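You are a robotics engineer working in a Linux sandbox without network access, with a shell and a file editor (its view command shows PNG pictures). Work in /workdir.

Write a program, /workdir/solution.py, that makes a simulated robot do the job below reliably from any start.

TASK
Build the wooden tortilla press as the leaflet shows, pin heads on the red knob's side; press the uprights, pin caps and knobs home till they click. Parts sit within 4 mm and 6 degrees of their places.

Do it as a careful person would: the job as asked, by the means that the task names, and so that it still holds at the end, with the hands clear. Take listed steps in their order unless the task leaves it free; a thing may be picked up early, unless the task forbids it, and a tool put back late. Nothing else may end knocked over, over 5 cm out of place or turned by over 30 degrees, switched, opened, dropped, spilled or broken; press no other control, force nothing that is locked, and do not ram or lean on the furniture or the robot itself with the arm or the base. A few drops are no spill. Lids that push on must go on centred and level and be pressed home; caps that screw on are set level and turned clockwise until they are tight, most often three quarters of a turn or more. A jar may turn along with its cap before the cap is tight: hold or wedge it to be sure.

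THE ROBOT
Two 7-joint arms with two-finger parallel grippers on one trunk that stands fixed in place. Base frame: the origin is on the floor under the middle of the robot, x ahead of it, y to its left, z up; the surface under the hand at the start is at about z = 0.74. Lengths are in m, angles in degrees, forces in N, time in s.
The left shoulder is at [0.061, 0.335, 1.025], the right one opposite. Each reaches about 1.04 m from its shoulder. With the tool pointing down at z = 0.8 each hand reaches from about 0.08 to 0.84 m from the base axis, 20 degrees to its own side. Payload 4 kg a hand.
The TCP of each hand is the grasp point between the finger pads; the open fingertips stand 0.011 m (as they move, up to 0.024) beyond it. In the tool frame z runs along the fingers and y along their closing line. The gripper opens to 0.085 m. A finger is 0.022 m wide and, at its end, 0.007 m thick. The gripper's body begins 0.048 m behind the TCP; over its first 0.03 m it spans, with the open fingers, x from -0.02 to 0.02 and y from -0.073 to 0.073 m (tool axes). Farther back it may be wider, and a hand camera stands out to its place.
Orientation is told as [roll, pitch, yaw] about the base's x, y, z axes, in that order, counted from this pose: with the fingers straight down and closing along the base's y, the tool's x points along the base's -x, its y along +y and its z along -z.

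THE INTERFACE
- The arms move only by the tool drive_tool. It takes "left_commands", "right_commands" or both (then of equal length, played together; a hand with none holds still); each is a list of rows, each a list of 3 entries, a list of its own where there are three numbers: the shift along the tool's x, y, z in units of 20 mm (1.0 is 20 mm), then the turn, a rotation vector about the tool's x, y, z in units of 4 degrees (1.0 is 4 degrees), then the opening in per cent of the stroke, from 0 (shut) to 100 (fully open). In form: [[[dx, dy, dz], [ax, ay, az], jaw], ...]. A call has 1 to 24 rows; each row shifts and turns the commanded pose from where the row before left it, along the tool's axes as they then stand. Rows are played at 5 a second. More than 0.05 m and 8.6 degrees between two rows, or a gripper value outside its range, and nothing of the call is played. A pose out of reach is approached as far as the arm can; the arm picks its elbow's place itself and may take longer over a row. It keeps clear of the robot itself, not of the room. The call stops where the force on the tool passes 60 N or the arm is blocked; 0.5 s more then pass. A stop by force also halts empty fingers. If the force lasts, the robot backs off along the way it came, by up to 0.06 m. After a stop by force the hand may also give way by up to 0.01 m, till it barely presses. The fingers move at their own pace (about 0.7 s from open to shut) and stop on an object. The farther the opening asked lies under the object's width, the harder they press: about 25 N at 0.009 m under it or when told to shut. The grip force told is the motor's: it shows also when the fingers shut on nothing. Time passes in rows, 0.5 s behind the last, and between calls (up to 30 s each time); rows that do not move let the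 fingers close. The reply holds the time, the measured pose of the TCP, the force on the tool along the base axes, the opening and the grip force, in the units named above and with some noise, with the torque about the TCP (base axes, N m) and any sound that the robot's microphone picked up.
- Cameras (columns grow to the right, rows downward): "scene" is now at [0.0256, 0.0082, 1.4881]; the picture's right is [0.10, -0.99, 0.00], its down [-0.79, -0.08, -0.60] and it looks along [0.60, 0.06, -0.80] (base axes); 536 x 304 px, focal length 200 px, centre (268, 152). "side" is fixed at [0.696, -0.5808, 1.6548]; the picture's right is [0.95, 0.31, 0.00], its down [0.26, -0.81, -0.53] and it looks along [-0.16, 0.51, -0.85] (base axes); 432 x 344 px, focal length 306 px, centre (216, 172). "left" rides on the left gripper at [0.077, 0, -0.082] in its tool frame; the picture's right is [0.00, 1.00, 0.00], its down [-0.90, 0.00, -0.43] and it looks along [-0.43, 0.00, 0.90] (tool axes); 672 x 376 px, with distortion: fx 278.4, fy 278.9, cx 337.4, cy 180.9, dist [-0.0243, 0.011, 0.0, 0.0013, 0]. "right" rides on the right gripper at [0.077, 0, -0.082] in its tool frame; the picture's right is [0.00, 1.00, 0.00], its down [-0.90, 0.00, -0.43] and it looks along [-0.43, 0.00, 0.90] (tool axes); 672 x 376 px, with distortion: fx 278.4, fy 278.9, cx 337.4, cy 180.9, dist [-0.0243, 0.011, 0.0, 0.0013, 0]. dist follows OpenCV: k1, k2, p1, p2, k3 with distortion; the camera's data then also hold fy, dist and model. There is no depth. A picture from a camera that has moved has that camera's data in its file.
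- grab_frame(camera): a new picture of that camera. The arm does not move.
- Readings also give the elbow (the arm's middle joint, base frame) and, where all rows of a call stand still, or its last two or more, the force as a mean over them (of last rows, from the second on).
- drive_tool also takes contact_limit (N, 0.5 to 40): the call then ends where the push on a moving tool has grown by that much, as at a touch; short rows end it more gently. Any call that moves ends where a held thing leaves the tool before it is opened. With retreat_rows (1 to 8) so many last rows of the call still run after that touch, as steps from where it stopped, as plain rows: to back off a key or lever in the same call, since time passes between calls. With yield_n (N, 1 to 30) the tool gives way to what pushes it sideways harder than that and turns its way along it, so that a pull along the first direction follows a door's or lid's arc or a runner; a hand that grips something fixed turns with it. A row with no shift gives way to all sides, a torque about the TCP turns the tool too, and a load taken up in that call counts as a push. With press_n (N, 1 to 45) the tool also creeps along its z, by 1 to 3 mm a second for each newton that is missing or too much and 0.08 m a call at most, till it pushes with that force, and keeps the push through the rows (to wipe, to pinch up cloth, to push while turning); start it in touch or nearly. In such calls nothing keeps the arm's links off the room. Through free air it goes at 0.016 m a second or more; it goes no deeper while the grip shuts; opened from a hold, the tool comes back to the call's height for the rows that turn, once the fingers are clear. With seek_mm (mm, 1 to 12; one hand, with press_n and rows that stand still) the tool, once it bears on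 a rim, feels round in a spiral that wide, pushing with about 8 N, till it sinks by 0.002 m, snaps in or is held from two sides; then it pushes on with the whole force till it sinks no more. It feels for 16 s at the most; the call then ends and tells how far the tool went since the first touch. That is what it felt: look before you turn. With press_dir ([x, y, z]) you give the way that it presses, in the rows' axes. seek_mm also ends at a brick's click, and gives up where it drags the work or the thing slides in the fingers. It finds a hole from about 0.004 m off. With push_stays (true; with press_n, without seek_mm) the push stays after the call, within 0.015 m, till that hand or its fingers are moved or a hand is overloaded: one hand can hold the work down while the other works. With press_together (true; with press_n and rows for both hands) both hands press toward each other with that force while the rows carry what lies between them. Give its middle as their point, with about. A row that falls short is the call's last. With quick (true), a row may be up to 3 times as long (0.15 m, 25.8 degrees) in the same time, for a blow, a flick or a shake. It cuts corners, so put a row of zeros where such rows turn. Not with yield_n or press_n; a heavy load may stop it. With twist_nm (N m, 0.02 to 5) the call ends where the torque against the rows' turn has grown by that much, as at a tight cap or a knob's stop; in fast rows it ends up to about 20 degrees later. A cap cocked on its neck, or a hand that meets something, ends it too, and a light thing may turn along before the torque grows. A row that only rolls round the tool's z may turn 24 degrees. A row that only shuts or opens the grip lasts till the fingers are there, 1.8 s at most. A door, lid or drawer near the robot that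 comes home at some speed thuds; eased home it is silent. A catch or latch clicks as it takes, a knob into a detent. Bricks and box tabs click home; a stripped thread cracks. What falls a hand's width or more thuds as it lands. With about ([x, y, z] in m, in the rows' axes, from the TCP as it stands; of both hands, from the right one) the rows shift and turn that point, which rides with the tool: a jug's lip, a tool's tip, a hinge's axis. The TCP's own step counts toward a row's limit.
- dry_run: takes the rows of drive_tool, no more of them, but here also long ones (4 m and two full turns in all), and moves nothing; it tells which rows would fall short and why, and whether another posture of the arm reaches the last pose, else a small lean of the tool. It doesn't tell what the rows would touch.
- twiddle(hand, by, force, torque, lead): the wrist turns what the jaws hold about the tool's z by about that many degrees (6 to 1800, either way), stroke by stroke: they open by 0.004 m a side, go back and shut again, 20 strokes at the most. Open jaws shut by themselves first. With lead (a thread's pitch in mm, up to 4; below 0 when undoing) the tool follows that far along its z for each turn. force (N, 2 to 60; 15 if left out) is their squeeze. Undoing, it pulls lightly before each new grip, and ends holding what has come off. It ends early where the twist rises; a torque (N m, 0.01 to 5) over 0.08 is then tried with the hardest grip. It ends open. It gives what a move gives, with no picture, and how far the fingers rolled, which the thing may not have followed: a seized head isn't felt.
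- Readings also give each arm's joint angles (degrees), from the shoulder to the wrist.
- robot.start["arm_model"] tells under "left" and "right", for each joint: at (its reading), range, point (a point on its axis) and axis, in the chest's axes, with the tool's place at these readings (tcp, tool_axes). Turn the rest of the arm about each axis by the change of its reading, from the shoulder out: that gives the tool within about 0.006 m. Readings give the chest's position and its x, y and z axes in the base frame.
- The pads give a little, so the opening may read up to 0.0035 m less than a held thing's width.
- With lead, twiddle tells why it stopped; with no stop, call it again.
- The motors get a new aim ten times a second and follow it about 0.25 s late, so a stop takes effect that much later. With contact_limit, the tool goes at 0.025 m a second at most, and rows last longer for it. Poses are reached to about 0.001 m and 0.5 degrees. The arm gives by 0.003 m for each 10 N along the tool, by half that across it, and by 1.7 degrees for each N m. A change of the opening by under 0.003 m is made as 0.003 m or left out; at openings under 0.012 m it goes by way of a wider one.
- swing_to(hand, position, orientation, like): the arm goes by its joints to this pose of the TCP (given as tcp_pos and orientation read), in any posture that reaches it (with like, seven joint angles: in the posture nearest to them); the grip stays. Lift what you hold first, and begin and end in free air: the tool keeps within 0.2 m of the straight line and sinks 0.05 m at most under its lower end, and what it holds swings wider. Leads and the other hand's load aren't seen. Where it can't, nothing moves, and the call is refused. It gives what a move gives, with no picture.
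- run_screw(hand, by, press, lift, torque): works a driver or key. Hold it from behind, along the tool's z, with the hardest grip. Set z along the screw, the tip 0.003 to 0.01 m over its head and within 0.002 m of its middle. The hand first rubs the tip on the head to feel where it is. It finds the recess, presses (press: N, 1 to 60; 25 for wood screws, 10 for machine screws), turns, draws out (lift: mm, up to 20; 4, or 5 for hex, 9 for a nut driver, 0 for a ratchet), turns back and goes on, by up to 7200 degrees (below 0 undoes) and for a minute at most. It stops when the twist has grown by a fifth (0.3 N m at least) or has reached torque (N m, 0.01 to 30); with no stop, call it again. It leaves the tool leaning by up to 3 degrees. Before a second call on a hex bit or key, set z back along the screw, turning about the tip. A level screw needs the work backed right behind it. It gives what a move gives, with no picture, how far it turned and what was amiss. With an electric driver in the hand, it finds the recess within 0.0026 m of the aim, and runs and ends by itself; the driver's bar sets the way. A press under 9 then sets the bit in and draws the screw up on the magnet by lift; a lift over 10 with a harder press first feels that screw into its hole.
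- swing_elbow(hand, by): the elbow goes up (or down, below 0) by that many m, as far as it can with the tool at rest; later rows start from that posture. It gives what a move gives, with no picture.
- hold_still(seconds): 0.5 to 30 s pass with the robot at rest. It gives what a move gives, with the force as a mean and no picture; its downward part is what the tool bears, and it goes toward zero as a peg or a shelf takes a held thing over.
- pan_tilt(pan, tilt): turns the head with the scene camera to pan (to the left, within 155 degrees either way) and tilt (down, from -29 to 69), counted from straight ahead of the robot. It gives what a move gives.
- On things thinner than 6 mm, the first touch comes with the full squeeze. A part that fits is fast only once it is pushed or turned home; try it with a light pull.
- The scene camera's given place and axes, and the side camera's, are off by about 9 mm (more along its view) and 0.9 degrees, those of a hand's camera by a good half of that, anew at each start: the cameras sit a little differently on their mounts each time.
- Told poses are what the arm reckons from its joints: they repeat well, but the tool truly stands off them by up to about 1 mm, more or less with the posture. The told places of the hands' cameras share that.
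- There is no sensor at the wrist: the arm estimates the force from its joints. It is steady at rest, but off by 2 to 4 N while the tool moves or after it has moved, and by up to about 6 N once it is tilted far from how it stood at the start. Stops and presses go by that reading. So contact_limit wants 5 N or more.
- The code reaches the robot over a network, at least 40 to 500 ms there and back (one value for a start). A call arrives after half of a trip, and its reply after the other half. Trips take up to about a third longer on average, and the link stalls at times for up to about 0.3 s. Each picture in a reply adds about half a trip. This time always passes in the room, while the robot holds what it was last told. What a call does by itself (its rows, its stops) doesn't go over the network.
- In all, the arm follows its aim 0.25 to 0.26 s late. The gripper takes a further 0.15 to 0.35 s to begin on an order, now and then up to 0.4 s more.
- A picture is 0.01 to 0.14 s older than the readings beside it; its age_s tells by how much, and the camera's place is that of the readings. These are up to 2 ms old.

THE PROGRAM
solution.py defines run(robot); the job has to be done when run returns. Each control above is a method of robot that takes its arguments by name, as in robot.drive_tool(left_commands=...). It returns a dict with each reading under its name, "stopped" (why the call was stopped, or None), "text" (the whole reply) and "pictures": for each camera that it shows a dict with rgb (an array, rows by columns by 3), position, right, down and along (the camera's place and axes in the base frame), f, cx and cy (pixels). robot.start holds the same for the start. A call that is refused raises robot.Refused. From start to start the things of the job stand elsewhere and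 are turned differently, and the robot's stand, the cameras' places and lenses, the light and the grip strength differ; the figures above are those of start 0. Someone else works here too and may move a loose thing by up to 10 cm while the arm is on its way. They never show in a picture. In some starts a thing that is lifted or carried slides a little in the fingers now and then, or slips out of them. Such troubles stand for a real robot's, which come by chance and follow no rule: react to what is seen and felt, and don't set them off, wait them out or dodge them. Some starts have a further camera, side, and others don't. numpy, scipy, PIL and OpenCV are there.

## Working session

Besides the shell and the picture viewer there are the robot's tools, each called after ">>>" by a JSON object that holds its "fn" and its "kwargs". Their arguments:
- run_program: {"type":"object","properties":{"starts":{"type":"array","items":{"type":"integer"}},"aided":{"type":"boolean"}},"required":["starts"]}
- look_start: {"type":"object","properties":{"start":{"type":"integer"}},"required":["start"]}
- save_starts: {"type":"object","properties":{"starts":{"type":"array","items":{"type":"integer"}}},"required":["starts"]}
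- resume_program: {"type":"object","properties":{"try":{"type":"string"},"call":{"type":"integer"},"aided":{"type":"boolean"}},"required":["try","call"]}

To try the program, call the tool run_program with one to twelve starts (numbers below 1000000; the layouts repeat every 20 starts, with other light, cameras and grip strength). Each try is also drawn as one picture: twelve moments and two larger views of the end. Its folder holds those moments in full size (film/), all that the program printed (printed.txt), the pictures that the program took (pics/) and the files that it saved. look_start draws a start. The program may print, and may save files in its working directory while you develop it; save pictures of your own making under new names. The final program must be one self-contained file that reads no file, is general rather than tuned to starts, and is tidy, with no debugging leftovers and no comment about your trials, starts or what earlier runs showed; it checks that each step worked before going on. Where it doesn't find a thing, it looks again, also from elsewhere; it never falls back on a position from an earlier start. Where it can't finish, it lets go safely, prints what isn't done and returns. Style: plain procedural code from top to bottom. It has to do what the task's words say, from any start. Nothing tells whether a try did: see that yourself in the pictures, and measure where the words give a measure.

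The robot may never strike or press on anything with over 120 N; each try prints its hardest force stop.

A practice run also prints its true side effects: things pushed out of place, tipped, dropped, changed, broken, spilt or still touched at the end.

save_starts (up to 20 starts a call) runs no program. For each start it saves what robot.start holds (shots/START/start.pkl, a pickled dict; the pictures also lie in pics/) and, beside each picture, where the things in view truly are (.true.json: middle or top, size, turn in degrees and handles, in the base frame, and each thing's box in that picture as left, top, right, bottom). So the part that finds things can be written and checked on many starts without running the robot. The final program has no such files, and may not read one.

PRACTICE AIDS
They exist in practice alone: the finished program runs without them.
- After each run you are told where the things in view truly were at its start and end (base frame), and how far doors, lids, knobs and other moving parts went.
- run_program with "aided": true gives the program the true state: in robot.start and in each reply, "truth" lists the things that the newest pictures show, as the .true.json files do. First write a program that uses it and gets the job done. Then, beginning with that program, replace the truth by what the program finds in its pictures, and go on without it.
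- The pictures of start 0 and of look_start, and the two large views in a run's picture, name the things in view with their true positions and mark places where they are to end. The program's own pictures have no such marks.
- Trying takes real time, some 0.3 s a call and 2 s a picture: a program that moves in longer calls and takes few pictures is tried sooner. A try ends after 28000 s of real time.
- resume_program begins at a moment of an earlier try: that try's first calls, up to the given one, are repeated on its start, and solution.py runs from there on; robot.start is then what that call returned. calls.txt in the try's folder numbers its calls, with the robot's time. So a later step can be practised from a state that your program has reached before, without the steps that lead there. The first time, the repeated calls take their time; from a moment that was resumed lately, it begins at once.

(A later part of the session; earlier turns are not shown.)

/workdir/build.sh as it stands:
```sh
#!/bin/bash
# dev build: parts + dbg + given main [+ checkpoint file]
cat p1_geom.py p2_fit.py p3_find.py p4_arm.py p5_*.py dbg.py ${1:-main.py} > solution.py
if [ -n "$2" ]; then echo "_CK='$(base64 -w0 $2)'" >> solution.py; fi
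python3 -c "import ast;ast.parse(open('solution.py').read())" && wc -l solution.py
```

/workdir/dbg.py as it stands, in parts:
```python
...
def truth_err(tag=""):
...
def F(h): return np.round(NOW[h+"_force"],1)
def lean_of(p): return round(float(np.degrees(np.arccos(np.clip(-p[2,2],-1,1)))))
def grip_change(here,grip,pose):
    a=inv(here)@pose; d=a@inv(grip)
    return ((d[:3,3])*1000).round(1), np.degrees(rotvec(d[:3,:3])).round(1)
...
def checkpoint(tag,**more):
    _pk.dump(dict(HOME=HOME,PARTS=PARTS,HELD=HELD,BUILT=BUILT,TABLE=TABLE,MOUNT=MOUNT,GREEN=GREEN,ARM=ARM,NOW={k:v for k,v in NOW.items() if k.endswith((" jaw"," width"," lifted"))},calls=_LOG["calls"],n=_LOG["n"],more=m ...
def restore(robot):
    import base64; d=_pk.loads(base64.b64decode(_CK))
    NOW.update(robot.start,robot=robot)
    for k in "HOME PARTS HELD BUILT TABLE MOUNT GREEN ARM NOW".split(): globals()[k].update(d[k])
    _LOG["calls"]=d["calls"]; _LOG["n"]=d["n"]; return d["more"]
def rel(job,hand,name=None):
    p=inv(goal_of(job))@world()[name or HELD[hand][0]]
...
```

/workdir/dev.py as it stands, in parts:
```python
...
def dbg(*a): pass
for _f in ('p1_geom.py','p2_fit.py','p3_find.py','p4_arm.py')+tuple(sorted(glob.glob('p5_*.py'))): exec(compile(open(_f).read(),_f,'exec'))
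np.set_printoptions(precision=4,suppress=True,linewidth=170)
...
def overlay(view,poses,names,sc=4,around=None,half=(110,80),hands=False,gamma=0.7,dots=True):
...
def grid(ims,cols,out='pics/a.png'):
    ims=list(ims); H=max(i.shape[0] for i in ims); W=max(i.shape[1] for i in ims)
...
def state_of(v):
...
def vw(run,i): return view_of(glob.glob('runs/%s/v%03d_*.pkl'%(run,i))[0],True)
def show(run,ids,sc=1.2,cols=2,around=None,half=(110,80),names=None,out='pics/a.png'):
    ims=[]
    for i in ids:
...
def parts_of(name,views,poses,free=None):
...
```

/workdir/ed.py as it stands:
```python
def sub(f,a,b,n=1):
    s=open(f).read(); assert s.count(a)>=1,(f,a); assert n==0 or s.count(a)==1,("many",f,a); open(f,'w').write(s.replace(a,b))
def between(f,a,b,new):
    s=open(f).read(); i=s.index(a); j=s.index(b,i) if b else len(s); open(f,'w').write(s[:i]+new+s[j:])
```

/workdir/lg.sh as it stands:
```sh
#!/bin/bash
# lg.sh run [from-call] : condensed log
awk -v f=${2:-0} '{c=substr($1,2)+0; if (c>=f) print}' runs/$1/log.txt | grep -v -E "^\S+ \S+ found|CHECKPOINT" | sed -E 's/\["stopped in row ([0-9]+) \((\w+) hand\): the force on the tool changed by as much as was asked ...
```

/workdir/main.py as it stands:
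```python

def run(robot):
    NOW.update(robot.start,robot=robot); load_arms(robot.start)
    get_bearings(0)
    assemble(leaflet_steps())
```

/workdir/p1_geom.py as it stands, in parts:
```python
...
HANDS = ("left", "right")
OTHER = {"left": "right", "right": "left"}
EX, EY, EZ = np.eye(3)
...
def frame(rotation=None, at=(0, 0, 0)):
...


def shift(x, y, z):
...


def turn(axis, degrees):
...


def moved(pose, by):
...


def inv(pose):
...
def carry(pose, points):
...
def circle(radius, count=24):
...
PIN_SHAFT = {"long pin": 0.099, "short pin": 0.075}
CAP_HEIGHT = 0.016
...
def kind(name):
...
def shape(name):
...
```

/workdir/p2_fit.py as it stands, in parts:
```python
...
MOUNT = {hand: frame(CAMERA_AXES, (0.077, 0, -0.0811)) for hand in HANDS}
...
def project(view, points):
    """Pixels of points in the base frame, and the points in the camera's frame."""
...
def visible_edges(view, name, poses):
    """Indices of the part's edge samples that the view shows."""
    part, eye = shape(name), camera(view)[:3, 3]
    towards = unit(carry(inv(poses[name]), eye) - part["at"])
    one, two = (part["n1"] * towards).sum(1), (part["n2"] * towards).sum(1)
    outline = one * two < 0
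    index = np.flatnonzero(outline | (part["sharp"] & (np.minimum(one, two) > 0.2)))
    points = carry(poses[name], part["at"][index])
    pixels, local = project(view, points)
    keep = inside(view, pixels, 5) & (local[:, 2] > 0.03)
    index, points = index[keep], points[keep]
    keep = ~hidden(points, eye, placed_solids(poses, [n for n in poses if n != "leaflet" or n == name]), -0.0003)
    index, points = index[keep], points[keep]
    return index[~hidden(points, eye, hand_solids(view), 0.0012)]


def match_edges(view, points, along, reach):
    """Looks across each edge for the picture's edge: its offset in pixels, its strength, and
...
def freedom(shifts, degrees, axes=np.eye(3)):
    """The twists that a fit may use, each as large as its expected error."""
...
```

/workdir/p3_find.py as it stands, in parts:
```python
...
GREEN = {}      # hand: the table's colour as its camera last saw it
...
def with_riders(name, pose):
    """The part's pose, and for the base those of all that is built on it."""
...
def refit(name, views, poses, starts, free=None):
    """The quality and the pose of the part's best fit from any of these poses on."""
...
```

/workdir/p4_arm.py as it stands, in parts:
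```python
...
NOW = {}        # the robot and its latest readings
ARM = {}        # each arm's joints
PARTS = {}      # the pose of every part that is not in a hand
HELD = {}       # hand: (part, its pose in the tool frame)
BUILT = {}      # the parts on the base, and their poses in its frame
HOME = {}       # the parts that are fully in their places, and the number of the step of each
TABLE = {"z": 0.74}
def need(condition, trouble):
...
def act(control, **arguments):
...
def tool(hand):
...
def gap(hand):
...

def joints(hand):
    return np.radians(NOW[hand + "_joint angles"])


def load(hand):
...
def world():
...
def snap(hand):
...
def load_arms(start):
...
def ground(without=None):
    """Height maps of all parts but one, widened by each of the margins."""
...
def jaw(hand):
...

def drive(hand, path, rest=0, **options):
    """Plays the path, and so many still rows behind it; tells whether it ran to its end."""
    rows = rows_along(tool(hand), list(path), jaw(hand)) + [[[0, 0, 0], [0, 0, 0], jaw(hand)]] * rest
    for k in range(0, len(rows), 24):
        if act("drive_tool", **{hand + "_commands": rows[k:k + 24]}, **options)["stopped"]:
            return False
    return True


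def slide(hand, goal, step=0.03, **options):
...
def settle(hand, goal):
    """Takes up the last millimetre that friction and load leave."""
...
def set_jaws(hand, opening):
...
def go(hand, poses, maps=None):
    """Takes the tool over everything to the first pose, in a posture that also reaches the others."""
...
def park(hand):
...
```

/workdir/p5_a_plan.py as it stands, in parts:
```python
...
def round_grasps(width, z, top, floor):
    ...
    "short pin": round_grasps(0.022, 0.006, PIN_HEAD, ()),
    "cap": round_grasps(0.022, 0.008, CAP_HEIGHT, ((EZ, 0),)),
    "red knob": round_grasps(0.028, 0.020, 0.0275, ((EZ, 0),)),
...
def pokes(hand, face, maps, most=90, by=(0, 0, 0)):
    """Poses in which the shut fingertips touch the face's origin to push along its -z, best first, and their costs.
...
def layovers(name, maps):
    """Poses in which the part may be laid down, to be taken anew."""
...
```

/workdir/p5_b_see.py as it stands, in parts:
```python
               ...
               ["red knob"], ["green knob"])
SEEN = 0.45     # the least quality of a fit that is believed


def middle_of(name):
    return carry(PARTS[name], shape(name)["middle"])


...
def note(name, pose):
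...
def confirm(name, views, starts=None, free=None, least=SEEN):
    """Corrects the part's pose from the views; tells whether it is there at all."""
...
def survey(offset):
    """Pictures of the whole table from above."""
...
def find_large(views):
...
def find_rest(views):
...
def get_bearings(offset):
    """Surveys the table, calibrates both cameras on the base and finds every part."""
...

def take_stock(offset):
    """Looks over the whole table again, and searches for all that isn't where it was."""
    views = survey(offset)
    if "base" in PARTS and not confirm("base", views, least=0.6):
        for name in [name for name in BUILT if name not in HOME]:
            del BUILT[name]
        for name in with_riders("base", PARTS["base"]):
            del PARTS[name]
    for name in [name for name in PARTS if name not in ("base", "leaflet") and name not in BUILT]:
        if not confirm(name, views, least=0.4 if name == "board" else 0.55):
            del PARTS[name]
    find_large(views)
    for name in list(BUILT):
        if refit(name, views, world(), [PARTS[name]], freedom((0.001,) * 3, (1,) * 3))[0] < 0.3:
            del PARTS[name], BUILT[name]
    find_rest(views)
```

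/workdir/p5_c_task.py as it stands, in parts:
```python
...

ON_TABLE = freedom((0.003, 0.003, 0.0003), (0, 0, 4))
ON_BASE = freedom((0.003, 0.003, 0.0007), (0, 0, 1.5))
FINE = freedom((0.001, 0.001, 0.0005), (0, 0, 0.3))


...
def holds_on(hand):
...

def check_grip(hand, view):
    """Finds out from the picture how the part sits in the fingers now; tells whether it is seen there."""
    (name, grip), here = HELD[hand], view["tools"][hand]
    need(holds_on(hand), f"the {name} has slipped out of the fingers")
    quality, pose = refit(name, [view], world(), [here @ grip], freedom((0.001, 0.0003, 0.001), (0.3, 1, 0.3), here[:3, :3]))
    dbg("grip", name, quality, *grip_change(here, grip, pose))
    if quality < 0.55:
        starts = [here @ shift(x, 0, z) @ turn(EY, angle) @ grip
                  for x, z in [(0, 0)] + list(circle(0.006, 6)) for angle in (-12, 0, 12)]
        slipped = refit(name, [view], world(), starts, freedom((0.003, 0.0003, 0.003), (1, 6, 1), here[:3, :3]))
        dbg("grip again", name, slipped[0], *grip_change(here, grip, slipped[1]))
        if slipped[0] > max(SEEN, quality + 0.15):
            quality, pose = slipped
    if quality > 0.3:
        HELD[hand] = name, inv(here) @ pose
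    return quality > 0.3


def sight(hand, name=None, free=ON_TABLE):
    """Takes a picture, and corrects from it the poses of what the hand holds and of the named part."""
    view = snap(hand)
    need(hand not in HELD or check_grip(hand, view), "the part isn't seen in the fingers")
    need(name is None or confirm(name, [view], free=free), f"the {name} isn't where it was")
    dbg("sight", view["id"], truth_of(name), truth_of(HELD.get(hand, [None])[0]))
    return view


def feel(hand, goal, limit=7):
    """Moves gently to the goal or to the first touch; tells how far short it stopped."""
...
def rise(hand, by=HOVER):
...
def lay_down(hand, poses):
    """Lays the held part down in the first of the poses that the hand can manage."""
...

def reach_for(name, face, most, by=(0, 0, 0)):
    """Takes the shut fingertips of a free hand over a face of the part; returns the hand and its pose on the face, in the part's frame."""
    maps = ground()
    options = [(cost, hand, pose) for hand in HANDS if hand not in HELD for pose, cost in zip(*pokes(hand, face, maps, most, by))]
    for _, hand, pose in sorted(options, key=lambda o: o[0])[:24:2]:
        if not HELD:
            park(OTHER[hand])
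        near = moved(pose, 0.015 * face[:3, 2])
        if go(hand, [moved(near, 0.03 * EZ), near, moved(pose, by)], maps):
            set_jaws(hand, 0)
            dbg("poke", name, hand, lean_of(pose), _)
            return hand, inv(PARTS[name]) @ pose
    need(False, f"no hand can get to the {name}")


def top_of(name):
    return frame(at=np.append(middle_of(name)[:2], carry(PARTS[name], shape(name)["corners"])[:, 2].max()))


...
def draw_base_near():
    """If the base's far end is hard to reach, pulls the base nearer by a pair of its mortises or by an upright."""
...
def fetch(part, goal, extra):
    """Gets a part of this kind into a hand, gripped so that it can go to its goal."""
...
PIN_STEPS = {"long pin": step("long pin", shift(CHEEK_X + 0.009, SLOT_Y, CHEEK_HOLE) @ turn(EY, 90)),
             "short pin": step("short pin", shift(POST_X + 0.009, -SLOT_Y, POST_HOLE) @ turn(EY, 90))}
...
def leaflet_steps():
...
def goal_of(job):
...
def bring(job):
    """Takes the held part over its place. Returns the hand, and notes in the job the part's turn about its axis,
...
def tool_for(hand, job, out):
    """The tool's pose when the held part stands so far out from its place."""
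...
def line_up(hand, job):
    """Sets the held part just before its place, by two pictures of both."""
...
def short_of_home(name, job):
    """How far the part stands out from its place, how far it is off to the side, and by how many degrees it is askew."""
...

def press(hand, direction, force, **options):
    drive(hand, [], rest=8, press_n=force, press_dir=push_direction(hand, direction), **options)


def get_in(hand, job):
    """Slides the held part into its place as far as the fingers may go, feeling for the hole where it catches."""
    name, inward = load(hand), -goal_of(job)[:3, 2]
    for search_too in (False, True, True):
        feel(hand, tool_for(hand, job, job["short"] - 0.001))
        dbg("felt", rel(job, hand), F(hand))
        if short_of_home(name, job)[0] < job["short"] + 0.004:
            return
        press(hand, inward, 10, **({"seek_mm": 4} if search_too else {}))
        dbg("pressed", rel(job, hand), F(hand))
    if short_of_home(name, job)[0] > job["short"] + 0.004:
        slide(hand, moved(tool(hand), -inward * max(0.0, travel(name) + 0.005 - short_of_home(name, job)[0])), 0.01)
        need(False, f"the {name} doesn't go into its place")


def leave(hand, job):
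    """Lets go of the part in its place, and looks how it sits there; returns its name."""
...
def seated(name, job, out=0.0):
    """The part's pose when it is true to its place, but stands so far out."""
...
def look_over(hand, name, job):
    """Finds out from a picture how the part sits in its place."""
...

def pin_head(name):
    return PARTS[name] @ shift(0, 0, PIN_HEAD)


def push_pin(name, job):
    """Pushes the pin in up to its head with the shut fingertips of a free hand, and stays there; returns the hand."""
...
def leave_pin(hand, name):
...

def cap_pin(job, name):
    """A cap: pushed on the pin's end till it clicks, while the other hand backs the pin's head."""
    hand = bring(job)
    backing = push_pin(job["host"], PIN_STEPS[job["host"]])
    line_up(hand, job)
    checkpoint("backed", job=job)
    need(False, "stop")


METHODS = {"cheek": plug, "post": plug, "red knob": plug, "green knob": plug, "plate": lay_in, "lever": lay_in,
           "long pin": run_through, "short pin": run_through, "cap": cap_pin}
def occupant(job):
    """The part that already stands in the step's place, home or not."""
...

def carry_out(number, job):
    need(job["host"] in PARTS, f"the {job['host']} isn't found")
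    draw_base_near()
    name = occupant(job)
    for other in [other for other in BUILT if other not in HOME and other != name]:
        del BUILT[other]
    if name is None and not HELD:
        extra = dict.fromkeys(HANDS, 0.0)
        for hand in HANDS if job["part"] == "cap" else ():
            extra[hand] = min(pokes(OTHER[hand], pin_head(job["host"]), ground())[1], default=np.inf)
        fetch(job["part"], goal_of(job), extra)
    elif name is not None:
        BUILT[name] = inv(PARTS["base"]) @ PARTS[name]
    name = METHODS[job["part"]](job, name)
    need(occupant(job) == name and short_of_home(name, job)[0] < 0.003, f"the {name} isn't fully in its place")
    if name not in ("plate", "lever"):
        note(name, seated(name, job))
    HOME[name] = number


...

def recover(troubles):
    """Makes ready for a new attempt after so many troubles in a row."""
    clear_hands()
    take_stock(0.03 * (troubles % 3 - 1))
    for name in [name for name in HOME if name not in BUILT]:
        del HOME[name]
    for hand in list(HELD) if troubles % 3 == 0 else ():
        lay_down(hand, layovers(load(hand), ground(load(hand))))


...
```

```bash
cd /workdir && python3 - <<'E'
from dev import *
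for run,ids in (('013_start0',(68,69)),('014_start0',(73,74))):
  for i in ids:
    v=vw(run,i); W=state_of(v); here=v['tools']['left']
    print(i,parts_of('cap 2',[v],W,freedom((0.001, 0.0003, 0.001), (0.3, 1, 0.3), here[:3, :3]))[0])
show('014_start0',[74,75,76],sc=1.3,cols=2)
E
python3 - <<'E'
import os; os.chdir('/workdir')
from ed import *
sub('p4_arm.py','''def joints(hand):''','''def force(hand):
    return np.array(NOW[hand + "_force"])


def joints(hand):''')
between('p5_c_task.py','def cap_pin(job, name):','METHODS =','''def shift_both(shifts):
    count = int(max(np.linalg.norm(by) for by in shifts.values()) / 0.002) + 2
    act("drive_tool", **{hand + "_commands": [[list(tool(hand)[:3, :3].T @ by / count / 0.02), [0, 0, 0], jaw(hand)]] * count
                         + still_rows(hand, 2) for hand, by in shifts.items()})


def squeeze(hand, inward):
    """Presses both hands towards each other, ever harder, till a click is heard; then eases them off together."""
    at_rest = {h: force(h) for h in HANDS}
    sunk = {h: np.zeros(3) for h in HANDS}
    for push in (14, 22, 29, 36, 42, 46, 46):
        shifts = {h: ARM_GIVE * (force(h) - at_rest[h] + push * inward * (1 if h == hand else -1)) for h in HANDS}
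        shift_both(shifts)
        sunk = {h: sunk[h] + shifts[h] for h in HANDS}
        dbg("squeeze", push, *[(F(h), (sunk[h] * 1000).round(1), tool(h)[:3, 3]) for h in HANDS])
        if NOW["clicked"] or NOW["stopped"]:
            break
    shift_both({h: -sunk[h] for h in HANDS})
    dbg("eased", *[(F(h), tool(h)[:3, 3]) for h in HANDS])


def cap_pin(job, name):
    """A cap: pushed on the pin's end till it clicks, while the other hand backs the pin's head."""
    hand = bring(job)
    backing = push_pin(job["host"], PIN_STEPS[job["host"]])
    line_up(hand, job)
    checkpoint("backed", job=job)
    need(False, "stop")


''')
sub('p4_arm.py','''def drive(hand, path, rest=0, **options):''','''def still_rows(hand, count):
    return [[[0, 0, 0], [0, 0, 0], jaw(hand)]] * count


def drive(hand, path, rest=0, **options):''')
sub('p4_arm.py','+ [[[0, 0, 0], [0, 0, 0], jaw(hand)]] * rest','+ still_rows(hand, rest)')
sub('p5_c_task.py','FINE = ','ARM_GIVE = 0.0004     # m for each N\nFINE = ')
sub('p5_c_task.py','def press(hand, direction, force, **options):\n    drive(hand, [], rest=8, press_n=force,','def press(hand, direction, push, **options):\n    drive(hand, [], rest=8, press_n=push,')
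sub('p5_c_task.py','at_rest = {h: force(h)','resting = {h: force(h)')
sub('p5_c_task.py','force(h) - at_rest[h]','force(h) - resting[h]')
E
cat > mcap.py <<'E'

def run(robot):
    job = restore(robot)["job"]
    hand, backing = "left", "right"
    HELD[hand] = "cap 2", frame(Rotation.from_matrix([[0.8365,-0.2241,0.5],[-0.2588,-0.9659,0],[0.483,-0.1294,-0.866]]).as_matrix(), (-0.0031, 0, 0.0308))
    settle(hand, moved(tool_for(hand, job, 0.018), 0.02 * EZ))
    line_up(hand, job)
    get_in(hand, job)
    dbg("forces", *[(F(h), tool(h)[:3, 3]) for h in HANDS])
    squeeze(hand, -goal_of(job)[:3, 2])
    snap(backing); truth_err()
    leave_pin(backing, job["host"])
    dbg("left", rel(job, hand), F(hand), F(backing))
    name = leave(hand, job)
    truth_err()
E
./build.sh mcap.py runs/013_start0/ck0467.pkl
```

```text
68 hits 34/48 cov 0.72
69 hits 48/54 cov 0.76
73 hits 34/54 cov 0.00
74 hits 32/53 cov 0.00
2013 solution.py
```

>>> {"fn": "resume_program", "kwargs": {"try": "013_start0", "call": 467, "aided": true}}

```text
start 0: the program ran to its end; ended at 942 s after 31 calls; force stops 0; side effects: none; picture: runs/015_start0/film.png
truly, at the start (base frame, m): tortilla press base middle [0.629, -0.008, 0.756], turned -83.0 degrees; long pin middle [0.556, -0.373, 0.802], turned -78.0 degrees; short pin middle [0.568, -0.429, 0.79], turned -78.0 degrees; press plate middle [0.537, 0.31, 0.769], turned -119.0 degrees; press lever middle [0.529, 0.141, 0.765], turned -92.0 degrees; hinge cheek middle [0.722, -0.244, 0.749], turned -75.0 degrees; hinge cheek middle [0.674, -0.152, 0.749], turned 28.0 degrees; lever post middle [0.701, -0.397, 0.749], turned 95.0 degrees; lever post middle [0.641, -0.413, 0.798], turned -78.0 degrees;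 pin cap middle [0.544, -0.318, 0.776], turned -78.0 degrees; pin cap middle [0.532, -0.263, 0.776], turned -78.0 degrees; small red knob middle [0.475, -0.306, 0.782], turned -78.0 degrees; large green knob middle [0.497, -0.408, 0.786], turned -78.0 degrees; socket block middle [0.555, -0.345, 0.754], turned -78.0 degrees; parts board middle [0.582, 0.278, 0.743], turned -87.0 degrees
truly, at the end (base frame, m): tortilla press base middle [0.558, -0.008, 0.756], turned -83.0 degrees; long pin middle [0.667, 0.005, 0.791], turned -173.0 degrees; short pin middle [0.568, -0.429, 0.79], turned -78.0 degrees; press plate middle [0.578, -0.005, 0.795], turned -83.0 degrees; press lever middle [0.529, 0.141, 0.765], turned -92.0 degrees; hinge cheek middle [0.671, -0.028, 0.782], turned -82.0 degrees; hinge cheek middle [0.663, 0.039, 0.782], turned 97.0 degrees; lever post middle [0.701, -0.397, 0.749], turned 95.0 degrees; lever post middle [0.641, -0.413, 0.798], turned -78.0 degrees; pin cap middle [0.661, 0.058, 0.791], turned 7.0 degrees; pin cap middle [0.532, -0.263, 0.776], turned -78.0 degrees; small red knob middle [0.475, -0.306, 0.782], turned -78.0 degrees; large green knob middle [0.497, -0.408, 0.786], turned -78.0 degrees; parts board middle [0.582, 0.278, 0.743], turned -87.0 degrees; leaflet middle [0.925, 0.009, 0.873], turned -96.0 degrees; socket block middle [0.555, -0.345, 0.754], turned -78.0 degrees
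```

```bash
cd /workdir; ./lg.sh 015_start0 0 300 | sed 's/array//g'
```

```text
[472 899s/1] grip cap 2 0.4315 [0.3 0.1 0.1] [0. 0.1 0. ]
[472 899s/2] grip again cap 2 0.4741 [2.3 0.2 2.4] [0. -11.7 -0. ]
[472 899s/2] confirm base 0.5788 [0.2 0.1]
[472 899s/2] sight 73 base err [-0.1 -0.6 -0.1] tilt 0/0 cap 2 err [0.7 -0.4 -0.1] tilt 89/90
[480 911s/2] grip cap 2 0.4174 [0.1 0. -0. ] [0. 0.3 0. ]
[480 911s/3] grip again cap 2 0.6639 [2.3 0.1 1.7] [-0.1 -11.8 -0.1]
[480 911s/3] sight 74 cap 2 err [1.5 -3. 1.4] tilt 100/90
[480 911s/3] confirm base 0.6705 [0.6 0. ]
[484 919s/3] {'contact_limit': 7} [touch 4]
[484 919s/3] felt [-0.6 1.1 7.1] [0.4 -0.1] [-0.7 0.8 0.3]
[485 922s/3] pressed [-0.7 0.9 -3.8] [-0.1 0. ] [-0.2 8.2 2.6]
[486 923s/3] felt [-0.5 0.5 -3.1] [0.1 -0.2] [3. 1.4 0.8]
[486 923s/3] forces (([3. , 1.4, 0.8]), ([0.6662, 0.0749, 0.806 ])) (([-0.7, -3.5, -0.2]), ([0.6781, -0.0785, 0.7945]))
[487 925s/3] squeeze 14 (([-1.9, 9.8, 2.3]), ([0.7, -5.6, 0. ]), ([0.6662, 0.0744, 0.8054])) (([-2.3, -9.7, 0.3]), ([-0.7, 5.6, -0. ]), ([0.6781, -0.0776, 0.7946]))
[488 927s/3] {} ['heard: snap']
[488 927s/3] squeeze 22 (([-2.2, 16.8, 3. ]), ([-0.1, -10.9, 0.6]), ([0.6665, 0.0743, 0.8054])) (([-1.4, -15.9, 0.1]), ([-2.5, 11.8, 0.2]), ([0.6779, -0.0766, 0.7949]))
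[489 930s/3] eased (([3.9, 0.4, 0.8]), ([0.6658, 0.0745, 0.8054])) (([-1.2, -2.1, -0.7]), ([0.6782, -0.0777, 0.794 ]))
[491 931s/3] est-truth base [-0.4 -0.2 -0.1]; long pin [-0.3 1. -0.1]; short pin [-0.6 0.2 0.4]; plate [0.3 -0.5 0.1]; lever [-0.3 -0.2 0.3]; cheek 2 [0.1 0.2 -0.2]; cheek 1 [-0.6 0.6 -0.3]; post 2 [-0.2 -0.3 0. ]; post 1 [-0.1 0. 0.4]; cap 2 [0.9 -4.3 0.5]; cap 1 [-0.1 0.3 0. ]; red knob [-0.4 0.6 
[493 935s/3] left [-0.3 -0.2 -3.5] [0.5 -0.1] [3.7 0.5 1. ] [-2.5 0.1 -1.6]
[498 942s/3] confirm base 0.6913 [0.8 0.3]
[498 942s/3] sight 76 base err [0.1 0.4 0. ] tilt 0/0 
[498 942s/4] confirm cap 2 0.7506 [1. 0.]
[498 942s/4] sits cap 2 [-0.3 -1. 0.1] [-0. -0.] cap 2 err [-0.1 -0.8 0. ] tilt 90/90
[498 942s/4] est-truth base [0.1 0.4 0. ]; long pin [0.3 1. 1. ]; short pin [-0.6 0.2 0.4]; plate [0.8 -0.1 0.3]; lever [-0.3 -0.2 0.3]; cheek 2 [0.5 0.2 0. ]; cheek 1 [0.1 0.6 -0.2]; post 2 [-0.2 -0.3 0. ]; post 1 [-0.1 0. 0.4]; cap 2 [-0.1 -0.8 0. ]; cap 1 [-0.1 0.3 0. ]; red knob [-0.4 0.6 -0.2];
```

```bash
cd /workdir && cat >> dev.py <<'E'
def hitmap(v,W,name,sc=8,half=(40,35),names=None):
    c=carry(W[name],shape(name)['middle']); im=overlay(v,W,[],sc=sc,around=c,half=half)
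    o=np.round(project(v,np.array([c]))[0][0]).astype(int)-half
    for n in names or [name]:
        i=visible_edges(v,n,W)
        if not len(i): continue
        pts=carry(W[n],shape(n)['at'][i])
        off,st,_=match_edges(v,pts,shape(n)['along'][i]@W[n][:3,:3].T,1.5)
        for p,a,s in zip((project(v,pts)[0]-o)*sc,off,st):
            cv2.circle(im,tuple(np.round(p).astype(int)),2,(255,255,0) if s>0.03 and abs(a)<1 else (255,0,255) if s>0.03 else (0,0,255),-1)
    return im
E
python3 - <<'E'
import os; os.chdir('/workdir')
from dev import *
g0=vw('013_start0',69)['d']['held']['left'][1]
ims=[]
for run,i in (('013_start0',69),('015_start0',73),('015_start0',74)):
    v=vw(run,i); W=state_of(v); here=v['tools']['left']; W['cap 2']=here@g0
    t,f=parts_of('cap 2',[v],W,freedom((0.001, 0.0003, 0.001), (0.3, 1, 0.3), here[:3, :3])); print(t); W.update(f)
    ims.append(hitmap(v,W,'cap 2'))
for run,i in (('013_start0',69),('015_start0',73),('015_start0',74)):
    v=vw(run,i); W=state_of(v); here=v['tools']['left']
    starts = [here @ shift(x, 0, z) @ turn(EY, angle) @ g0 for x, z in [(0, 0)] + list(circle(0.006, 6)) for angle in (-12, 0, 12)]
    q,p = refit('cap 2', [v], W, starts, freedom((0.003, 0.0003, 0.003), (1, 6, 1), here[:3, :3])); W['cap 2']=p; print(q)
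    ims.append(hitmap(v,W,'cap 2'))
grid(ims,3)
E
```

```text
hits 48/54 cov 0.76
hits 31/54 cov 0.00
hits 22/54 cov 0.00
0.7896174863387978
0.4883079157588962
0.6460517120894479
```

View /workdir/pics/a.png

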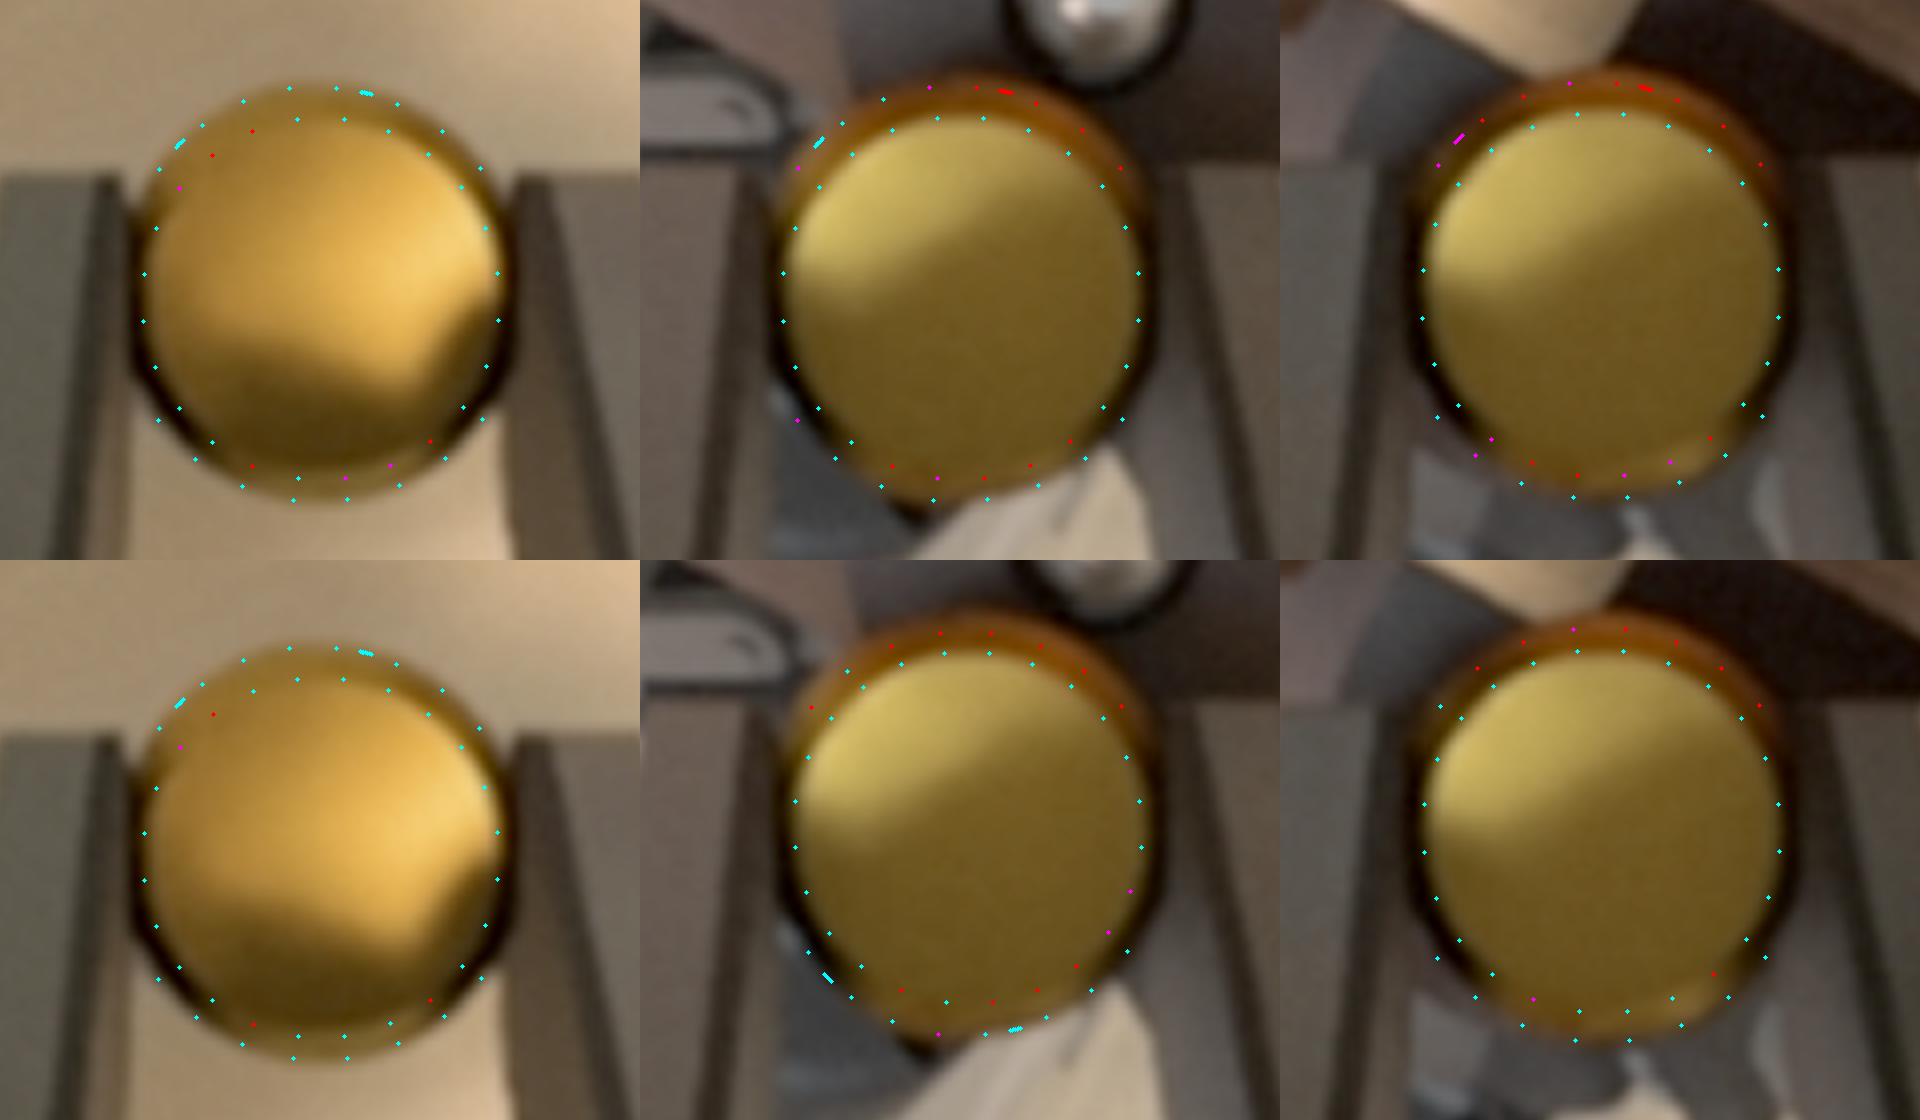

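```bash
cd /workdir && python3 - <<'E'
from ed import *
sub('p2_fit.py','''    outline = one * two < 0
    index = np.flatnonzero(outline | (part["sharp"] & (np.minimum(one, two) > 0.2)))''','''    outline, across = one * two < 0, np.abs((part["along"] * towards).sum(1)) < 0.93
    index = np.flatnonzero(across & (outline | (part["sharp"] & (np.minimum(one, two) > 0.2))))''')
between('p5_c_task.py','def check_grip(','def sight(','''def bounds(view, name, pose):
    pixels = project(view, carry(pose, shape(name)["corners"]))[0]
    return np.array([pixels.min(0), pixels.max(0)])


def check_grip(hand, view):
    """Finds out from the picture how the part sits in the fingers now; tells whether it is seen there."""
    (name, grip), here = HELD[hand], view["tools"][hand]
    need(holds_on(hand), f"the {name} has slipped out of the fingers")
    quality, pose = refit(name, [view], world(), [here @ grip], freedom((0.001, 0.0003, 0.001), (0.3, 1.5, 0.3), here[:3, :3]))
    dbg("grip", name, quality, *grip_change(here, grip, pose))
    if quality < 0.55:
        starts = [here @ shift(x, 0, z) @ turn(EY, angle) @ grip
                  for x, z in [(0, 0)] + list(circle(0.006, 6)) for angle in (-12, 0, 12)]
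        better, slid = refit(name, [view], world(), starts, freedom((0.003, 0.0003, 0.003), (1, 6, 1), here[:3, :3]))
        dbg("grip again", name, better, *grip_change(here, grip, slid), np.abs(bounds(view, name, slid) - bounds(view, name, pose)).max())
        if better > max(SEEN, quality + 0.15) and np.abs(bounds(view, name, slid) - bounds(view, name, pose)).max() > 3:
            quality, pose = better, slid
    if quality > 0.25:
        HELD[hand] = name, inv(here) @ pose
    return quality > 0.25


''')
sub('p5_c_task.py','ARM_GIVE = 0.0004 ','ARM_GIVE = 0.0005 ')
sub('p5_a_plan.py','round_grasps(0.022, 0.008, CAP_HEIGHT, ((EZ, 0),))','round_grasps(0.022, 0.008, CAP_HEIGHT, ((EZ, 0.001),))')
between('p5_c_task.py','def reach_for(','def top_of(','''def reach_for(name, face, most, by=(0, 0, 0), hands=HANDS):
    """Takes the shut fingertips of one of the hands over a face of the part.
    Returns the hand and its pose on the face, in the part's frame."""
    maps = ground()
    options = [(cost, hand, pose) for hand in hands for pose, cost in zip(*pokes(hand, face, maps, most, by))]
    for _, hand, pose in sorted(options, key=lambda o: o[0])[:24:2]:
        if OTHER[hand] in hands:
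            park(OTHER[hand])
        near = moved(pose, 0.015 * face[:3, 2])
        if go(hand, [moved(near, 0.03 * EZ), near, moved(pose, by)], maps):
            set_jaws(hand, 0)
            dbg("poke", name, hand, lean_of(pose), _)
            return hand, inv(PARTS[name]) @ pose
    need(False, f"no hand can get to the {name}")


''')
sub('p5_c_task.py','''        dbg("felt", rel(job, hand), F(hand))
''','''        dbg("felt", rel(job, hand), F(hand))
        need(holds_on(hand), f"the {name} has slipped out of the fingers")
''')
between('p5_c_task.py','def pin_head(name):','def shift_both(','''def end_face(name):
    """The outer end of a pin's head or of a cap."""
    return PARTS[name] @ shift(0, 0, shape(name)["corners"][:, 2].max())


def push_end(name, job, hands=HANDS):
    """Pushes a pin or a cap gently towards home with the shut fingertips, and stays there; returns the hand."""
    hand, offset = reach_for(name, end_face(name), 90, hands=hands)
    sight(hand, "base", ON_BASE)
    slide(hand, moved(PARTS[name] @ shift(0, 0, 0.015) @ offset, 0.01 * EZ))
    settle(hand, PARTS[name] @ shift(0, 0, 0.006) @ offset)
    feel(hand, seated(name, job, -0.001) @ offset)
    note(name, seated(name, job, (inv(goal_of(job)) @ tool(hand) @ inv(offset))[2, 3]))
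    dbg("pushed", rel(job, None, name), F(hand))
    return hand


def leave_end(hand, name):
    slide(hand, moved(tool(hand), 0.01 * PARTS[name][:3, 2]))
    rise(hand)


def run_through(job, name):
    """A pin: led through the holes, then pushed up to its head."""
    if name is None:
        hand = bring(job)
        line_up(hand, job)
        get_in(hand, job)
        name = leave(hand, job)
    hand = push_end(name, job)
    leave_end(hand, name)
    look_over(hand, name, job)
    return name


''')
between('p5_c_task.py','def cap_pin(job, name):','METHODS =','''def cap_pin(job, name):
    """A cap: pushed on the pin's end till it clicks, while the other hand backs the pin's head."""
    NOW["clicked"], host = False, job["host"]
    if name is None:
        hand = bring(job)
        push_end(host, PIN_STEPS[host], [OTHER[hand]])
        line_up(hand, job)
        get_in(hand, job)
        squeeze(hand, -goal_of(job)[:3, 2])
        leave_end(OTHER[hand], host)
        name = leave(hand, job)
    if not NOW["clicked"]:
        hand = OTHER[push_end(host, PIN_STEPS[host])]
        push_end(name, job, [hand])
        squeeze(hand, -goal_of(job)[:3, 2])
        leave_end(OTHER[hand], host)
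        leave_end(hand, name)
        look_over(hand, name, job)
    return name


''')
between('p5_c_task.py','def carry_out(',None,'''def put_aside(hand):
    lay_down(hand, layovers(load(hand), ground(load(hand))))


def carry_out(number, job):
    need(job["host"] in PARTS, f"the {job['host']} isn't found")
    for hand in [hand for hand in HELD if kind(load(hand)) != job["part"] or occupant(job)]:
        put_aside(hand)
    draw_base_near()
    name = occupant(job)
    for other in [other for other in BUILT if other not in HOME]:
        del BUILT[other]
    if name is not None:
        BUILT[name] = inv(PARTS["base"]) @ PARTS[name]
    elif not HELD:
        extra = dict.fromkeys(HANDS, 0.0)
        for hand in HANDS if job["part"] == "cap" else ():
            extra[hand] = min(pokes(OTHER[hand], end_face(job["host"]), ground())[1], default=np.inf)
        fetch(job["part"], goal_of(job), extra)
    name = METHODS[job["part"]](job, name)
    need(occupant(job) == name and short_of_home(name, job)[0] < 0.003, f"the {name} isn't fully in its place")
    if name not in ("plate", "lever"):
        note(name, seated(name, job))
    HOME[name] = number


# ---------------------------------------------------------------- the whole job

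def clear_hands():
    """Lifts both hands from the work; fingers that hold no known part open first."""
    for hand in HANDS:
        if hand in HELD and not holds_on(hand):
            del HELD[hand]
        if tool(hand)[2, 3] < TABLE["z"] + 0.16:
            if hand not in HELD and gap(hand) > 0.004 and NOW[hand + "_gripper_force"] > 5:
                set_jaws(hand, gap(hand) + 0.008)
            rise(hand, 0.03 if hand in HELD else 0.07)


def recover(steps, troubles):
    """Makes ready for a new attempt after so many troubles in a row. A part that nothing holds in its place yet is doubted."""
    last = max(HOME, key=HOME.get, default=None)
    if last in ("plate", "lever", *PIN_SHAFT) and all(name in HOME for name in BUILT):
        del HOME[last]
    clear_hands()
    take_stock(0.03 * (troubles % 3 - 1))
    for hand in list(HELD) if troubles % 3 == 0 else ():
        put_aside(hand)


def stand_down():
    """Lays down what the hands still hold, and takes them away from the work."""
    clear_hands()
    for hand in list(HELD):
        put_aside(hand)
    for hand in HANDS:
        park(hand)


def run(robot):
    NOW.update(robot.start, robot=robot)
    load_arms(robot.start)
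    steps, troubles = [], 0
    dbg(dev_start(robot, steps))
    while len(HOME) < max(len(steps), 1) and troubles < MOST_TROUBLES:
        try:
            if not steps:
                get_bearings(0.03 * ((troubles + 1) % 3 - 1))
                steps = leaflet_steps()
            elif troubles:
                recover(steps, troubles)
            reached = len(HOME)
            dbg("STEP", reached, steps[reached]["part"])
            checkpoint("step", steps=steps)
            carry_out(reached, steps[reached])
            troubles = 0
        except (RuntimeError, robot.Refused) as trouble:
            print("Trouble:", trouble)
            dbg("TROUBLE", trouble)
            troubles += 1
    try:
        stand_down()
    except (RuntimeError, robot.Refused) as trouble:
        print("Trouble:", trouble)
    left = [job["part"] for job in steps[len(HOME):]] if steps else ["everything"]
    print("Not done: " + ", ".join(left) if left else "The press is built.")
''')
between('p5_b_see.py','def take_stock(',None,'''def take_stock(offset):
    """Looks over the whole table again, and searches for all that isn't where it was."""
    views = survey(offset)
    were = dict(PARTS)
    if "base" in PARTS and not confirm("base", views, least=0.6):
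        for name in with_riders("base", PARTS["base"]):
            del PARTS[name]
    for name in [name for name in PARTS if name not in ("base", "leaflet") and name not in BUILT]:
        if not confirm(name, views, least=0.4 if name == "board" else 0.55):
            del PARTS[name]
    find_large(views)
    for name in [name for name in BUILT if name not in HOME]:
        if not confirm(name, views, [PARTS[name], were.get(name, PARTS[name])], SEATED, 0.35):
            del PARTS[name], BUILT[name]
    find_rest(views)
''')
sub('p5_c_task.py','''ON_TABLE = freedom((0.003, 0.003, 0.0003), (0, 0, 4))
ON_BASE = freedom((0.003, 0.003, 0.0007), (0, 0, 1.5))
''','')
sub('p5_c_task.py','FINE = freedom((0.001, 0.001, 0.0005), (0, 0, 0.3))\n','MOST_TROUBLES = 9     # in a row\n')
sub('p5_b_see.py','''that is believed
''','''that is believed
ON_TABLE = freedom((0.003, 0.003, 0.0003), (0, 0, 4))
ON_BASE = freedom((0.003, 0.003, 0.0007), (0, 0, 1.5))
FINE = freedom((0.001, 0.001, 0.0005), (0, 0, 0.3))
SEATED = freedom((0.002, 0.002, 0.001), (0.3, 0.3, 1.5))
''')
E
cat >> dbg.py <<'E'
def dev_start(robot, steps):
    if "_CK" in globals(): steps += restore(robot)["steps"]
    return "start"
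E
echo 'MOST_TROUBLES = 4' > main.py; ./build.sh main.py; grep -n "pin_head\|push_pin\|leave_pin" p5*.py
```

```text
2050 solution.py
```

```bash
cd /workdir && python3 - <<'E'
from ed import *
between('p5_c_task.py','    steps, troubles = [], 0\n','    try:\n        stand_down','''    steps, furthest, troubles, shaken = [], 0, 0, False
    dbg(dev_start(robot, steps))
    while len(HOME) < max(len(steps), 1) and troubles < MOST_TROUBLES:
        try:
            if not steps:
                get_bearings(0.03 * ((troubles + 1) % 3 - 1))
                steps = leaflet_steps()
            elif shaken:
                recover(troubles)
            dbg("STEP", len(HOME), steps[len(HOME)]["part"])
            checkpoint("step", steps=steps)
            carry_out(steps[len(HOME)])
            shaken = False
        except (RuntimeError, robot.Refused) as trouble:
            print("Trouble:", trouble)
            dbg("TROUBLE", trouble)
            troubles, shaken = troubles + 1, True
        if len(HOME) > furthest:
            furthest, troubles = len(HOME), 0
''')
sub('p5_c_task.py','def recover(steps, troubles):','def recover(troubles):')
sub('p5_c_task.py','def carry_out(number, job):','def carry_out(job):')
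sub('p5_c_task.py','    HOME[name] = number\n','    HOME.append(name)\n')
sub('p5_c_task.py','''    last = max(HOME, key=HOME.get, default=None)
    if last in ("plate", "lever", *PIN_SHAFT) and all(name in HOME for name in BUILT):
        del HOME[last]
''','''    if HOME and HOME[-1] in ("plate", "lever", *PIN_SHAFT) and len(BUILT) == len(HOME):
        HOME.pop()
''')
sub('p4_arm.py','HOME = {}       # the parts that are fully in their places, and the number of the step of each','HOME = []       # the parts that are fully in their places, in the order of the steps')
sub('dbg.py','''for k in "HOME PARTS HELD BUILT TABLE MOUNT GREEN ARM NOW".split(): globals()[k].update(d[k])''','''for k in "PARTS HELD BUILT TABLE MOUNT GREEN ARM NOW".split(): globals()[k].update(d[k])
    HOME.extend(d["HOME"])''')
E
./build.sh main.py
```

```text
2051 solution.py
```

>>> {"fn": "run_program", "kwargs": {"starts": [4,1], "aided": true}}

```text
start 4: the program ran to its end; ended at 922 s after 531 calls; force stops 0; side effects: none; picture: runs/016_start4/film.png
truly, at the start (base frame, m): tortilla press base middle [0.603, 0.024, 0.756], turned -113.0 degrees; long pin middle [0.57, -0.288, 0.802], turned -90.0 degrees; short pin middle [0.57, -0.345, 0.79], turned -90.0 degrees; press plate middle [0.589, 0.361, 0.769], turned -82.0 degrees; press lever middle [0.575, 0.221, 0.765], turned -89.0 degrees; hinge cheek middle [0.73, -0.145, 0.749], turned 113.0 degrees; hinge cheek middle [0.645, -0.232, 0.778], turned -90.0 degrees; lever post middle [0.706, -0.289, 0.788], turned -36.0 degrees; lever post middle [0.723, -0.361, 0.749], turned -74.0 degrees; pin cap middle [0.57, -0.232, 0.776], turned -90.0 degrees; pin cap middle [0.57, -0.175, 0.776], turned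 -90.0 degrees; small red knob middle [0.505, -0.205, 0.782], turned -90.0 degrees; large green knob middle [0.505, -0.31, 0.786], turned -90.0 degrees; socket block middle [0.575, -0.26, 0.754], turned -90.0 degrees; parts board middle [0.574, 0.326, 0.743], turned -89.0 degrees; leaflet middle [0.916, 0.031, 0.873], turned -87.0 degrees
truly, at the end (base frame, m): tortilla press base middle [0.558, 0.027, 0.756], turned -112.0 degrees; long pin middle [0.66, -0.015, 0.792], turned -21.0 degrees; short pin middle [0.59, -0.337, 0.79], turned -93.0 degrees; press plate middle [0.578, 0.019, 0.795], turned -112.0 degrees; press lever middle [0.575, 0.221, 0.765], turned -89.0 degrees; hinge cheek middle [0.648, -0.046, 0.782], turned -112.0 degrees; hinge cheek middle [0.673, 0.017, 0.782], turned 68.0 degrees; lever post middle [0.716, -0.287, 0.788], turned -21.0 degrees; lever post middle [0.725, -0.362, 0.749], turned -76.0 degrees; pin cap middle [0.654, -0.208, 0.776], turned -92.0 degrees; pin cap middle [0.582, -0.099, 0.748], turned 92.0 degrees; small red knob middle [0.532, -0.195, 0.782], turned -93.0 degrees; large green knob middle [0.527, -0.299, 0.786], turned -93.0 degrees
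Trouble: the cap 2 didn't slide as it should
Trouble: the cap 2 didn't slide as it should
Trouble: the cap 1 didn't slide as it should
Trouble: the cap 1 didn't slide as it should
Not done: cap, red knob, post, post, lever, short pin, cap, green knob

start 1: the program ran to its end; ended at 342 s after 212 calls; force stops 0; side effects: none; picture: runs/016_start1/film.png
truly, at the start (base frame, m): tortilla press base middle [0.675, 0.103, 0.756], turned 97.0 degrees; long pin middle [0.62, -0.238, 0.802], turned -90.0 degrees; short pin middle [0.62, -0.295, 0.79], turned -90.0 degrees; press plate middle [0.651, 0.424, 0.769], turned 7.0 degrees; press lever middle [0.606, 0.282, 0.765], turned -88.0 degrees; hinge cheek middle [0.718, -0.056, 0.749], turned -165.0 degrees; hinge cheek middle [0.791, -0.179, 0.749], turned 109.0 degrees; lever post middle [0.794, -0.087, 0.749], turned -90.0 degrees; lever post middle [0.753, -0.3, 0.749], turned 94.0 degrees; pin cap middle [0.62, -0.182, 0.776], turned -90.0 degrees; pin cap middle [0.62, -0.125, 0.776], turned -90.0 degrees; small red knob middle [0.555, -0.155, 0.782], turned -90.0 degrees; large green knob middle [0.555, -0.26, 0.786], turned -90.0 degrees; socket block middle [0.625, -0.21, 0.754], turned -90.0 degrees; parts board middle [0.603, 0.387, 0.743], turned -88.0 degrees
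truly, at the end (base frame, m): tortilla press base middle [0.6, 0.104, 0.756], turned 97.0 degrees; long pin middle [0.62, -0.238, 0.802], turned -90.0 degrees; short pin middle [0.62, -0.295, 0.79], turned -90.0 degrees; press plate middle [0.651, 0.424, 0.769], turned 7.0 degrees; press lever middle [0.606, 0.282, 0.765], turned -88.0 degrees; hinge cheek middle [0.474, -0.155, 0.749], turned -30.0 degrees; hinge cheek middle [0.791, -0.179, 0.749], turned 109.0 degrees; lever post middle [0.794, -0.087, 0.749], turned -90.0 degrees; lever post middle [0.753, -0.3, 0.749], turned 94.0 degrees; pin cap middle [0.62, -0.182, 0.776], turned -90.0 degrees; pin cap middle [0.62, -0.125, 0.776], turned -90.0 degrees; small red knob middle [0.555, -0.155, 0.782], turned -90.0 degrees; large green knob middle [0.555, -0.26, 0.786], turned -90.0 degrees
Trouble: the left arm can't get to the cheek 1
Trouble: the left arm can't get to the cheek 1
Trouble: the left arm can't get to the cheek 1
Trouble: the left arm can't get to the cheek 1
Not done: cheek, cheek, plate, long pin, cap, red knob, post, post, lever, short pin, cap, green knob
```

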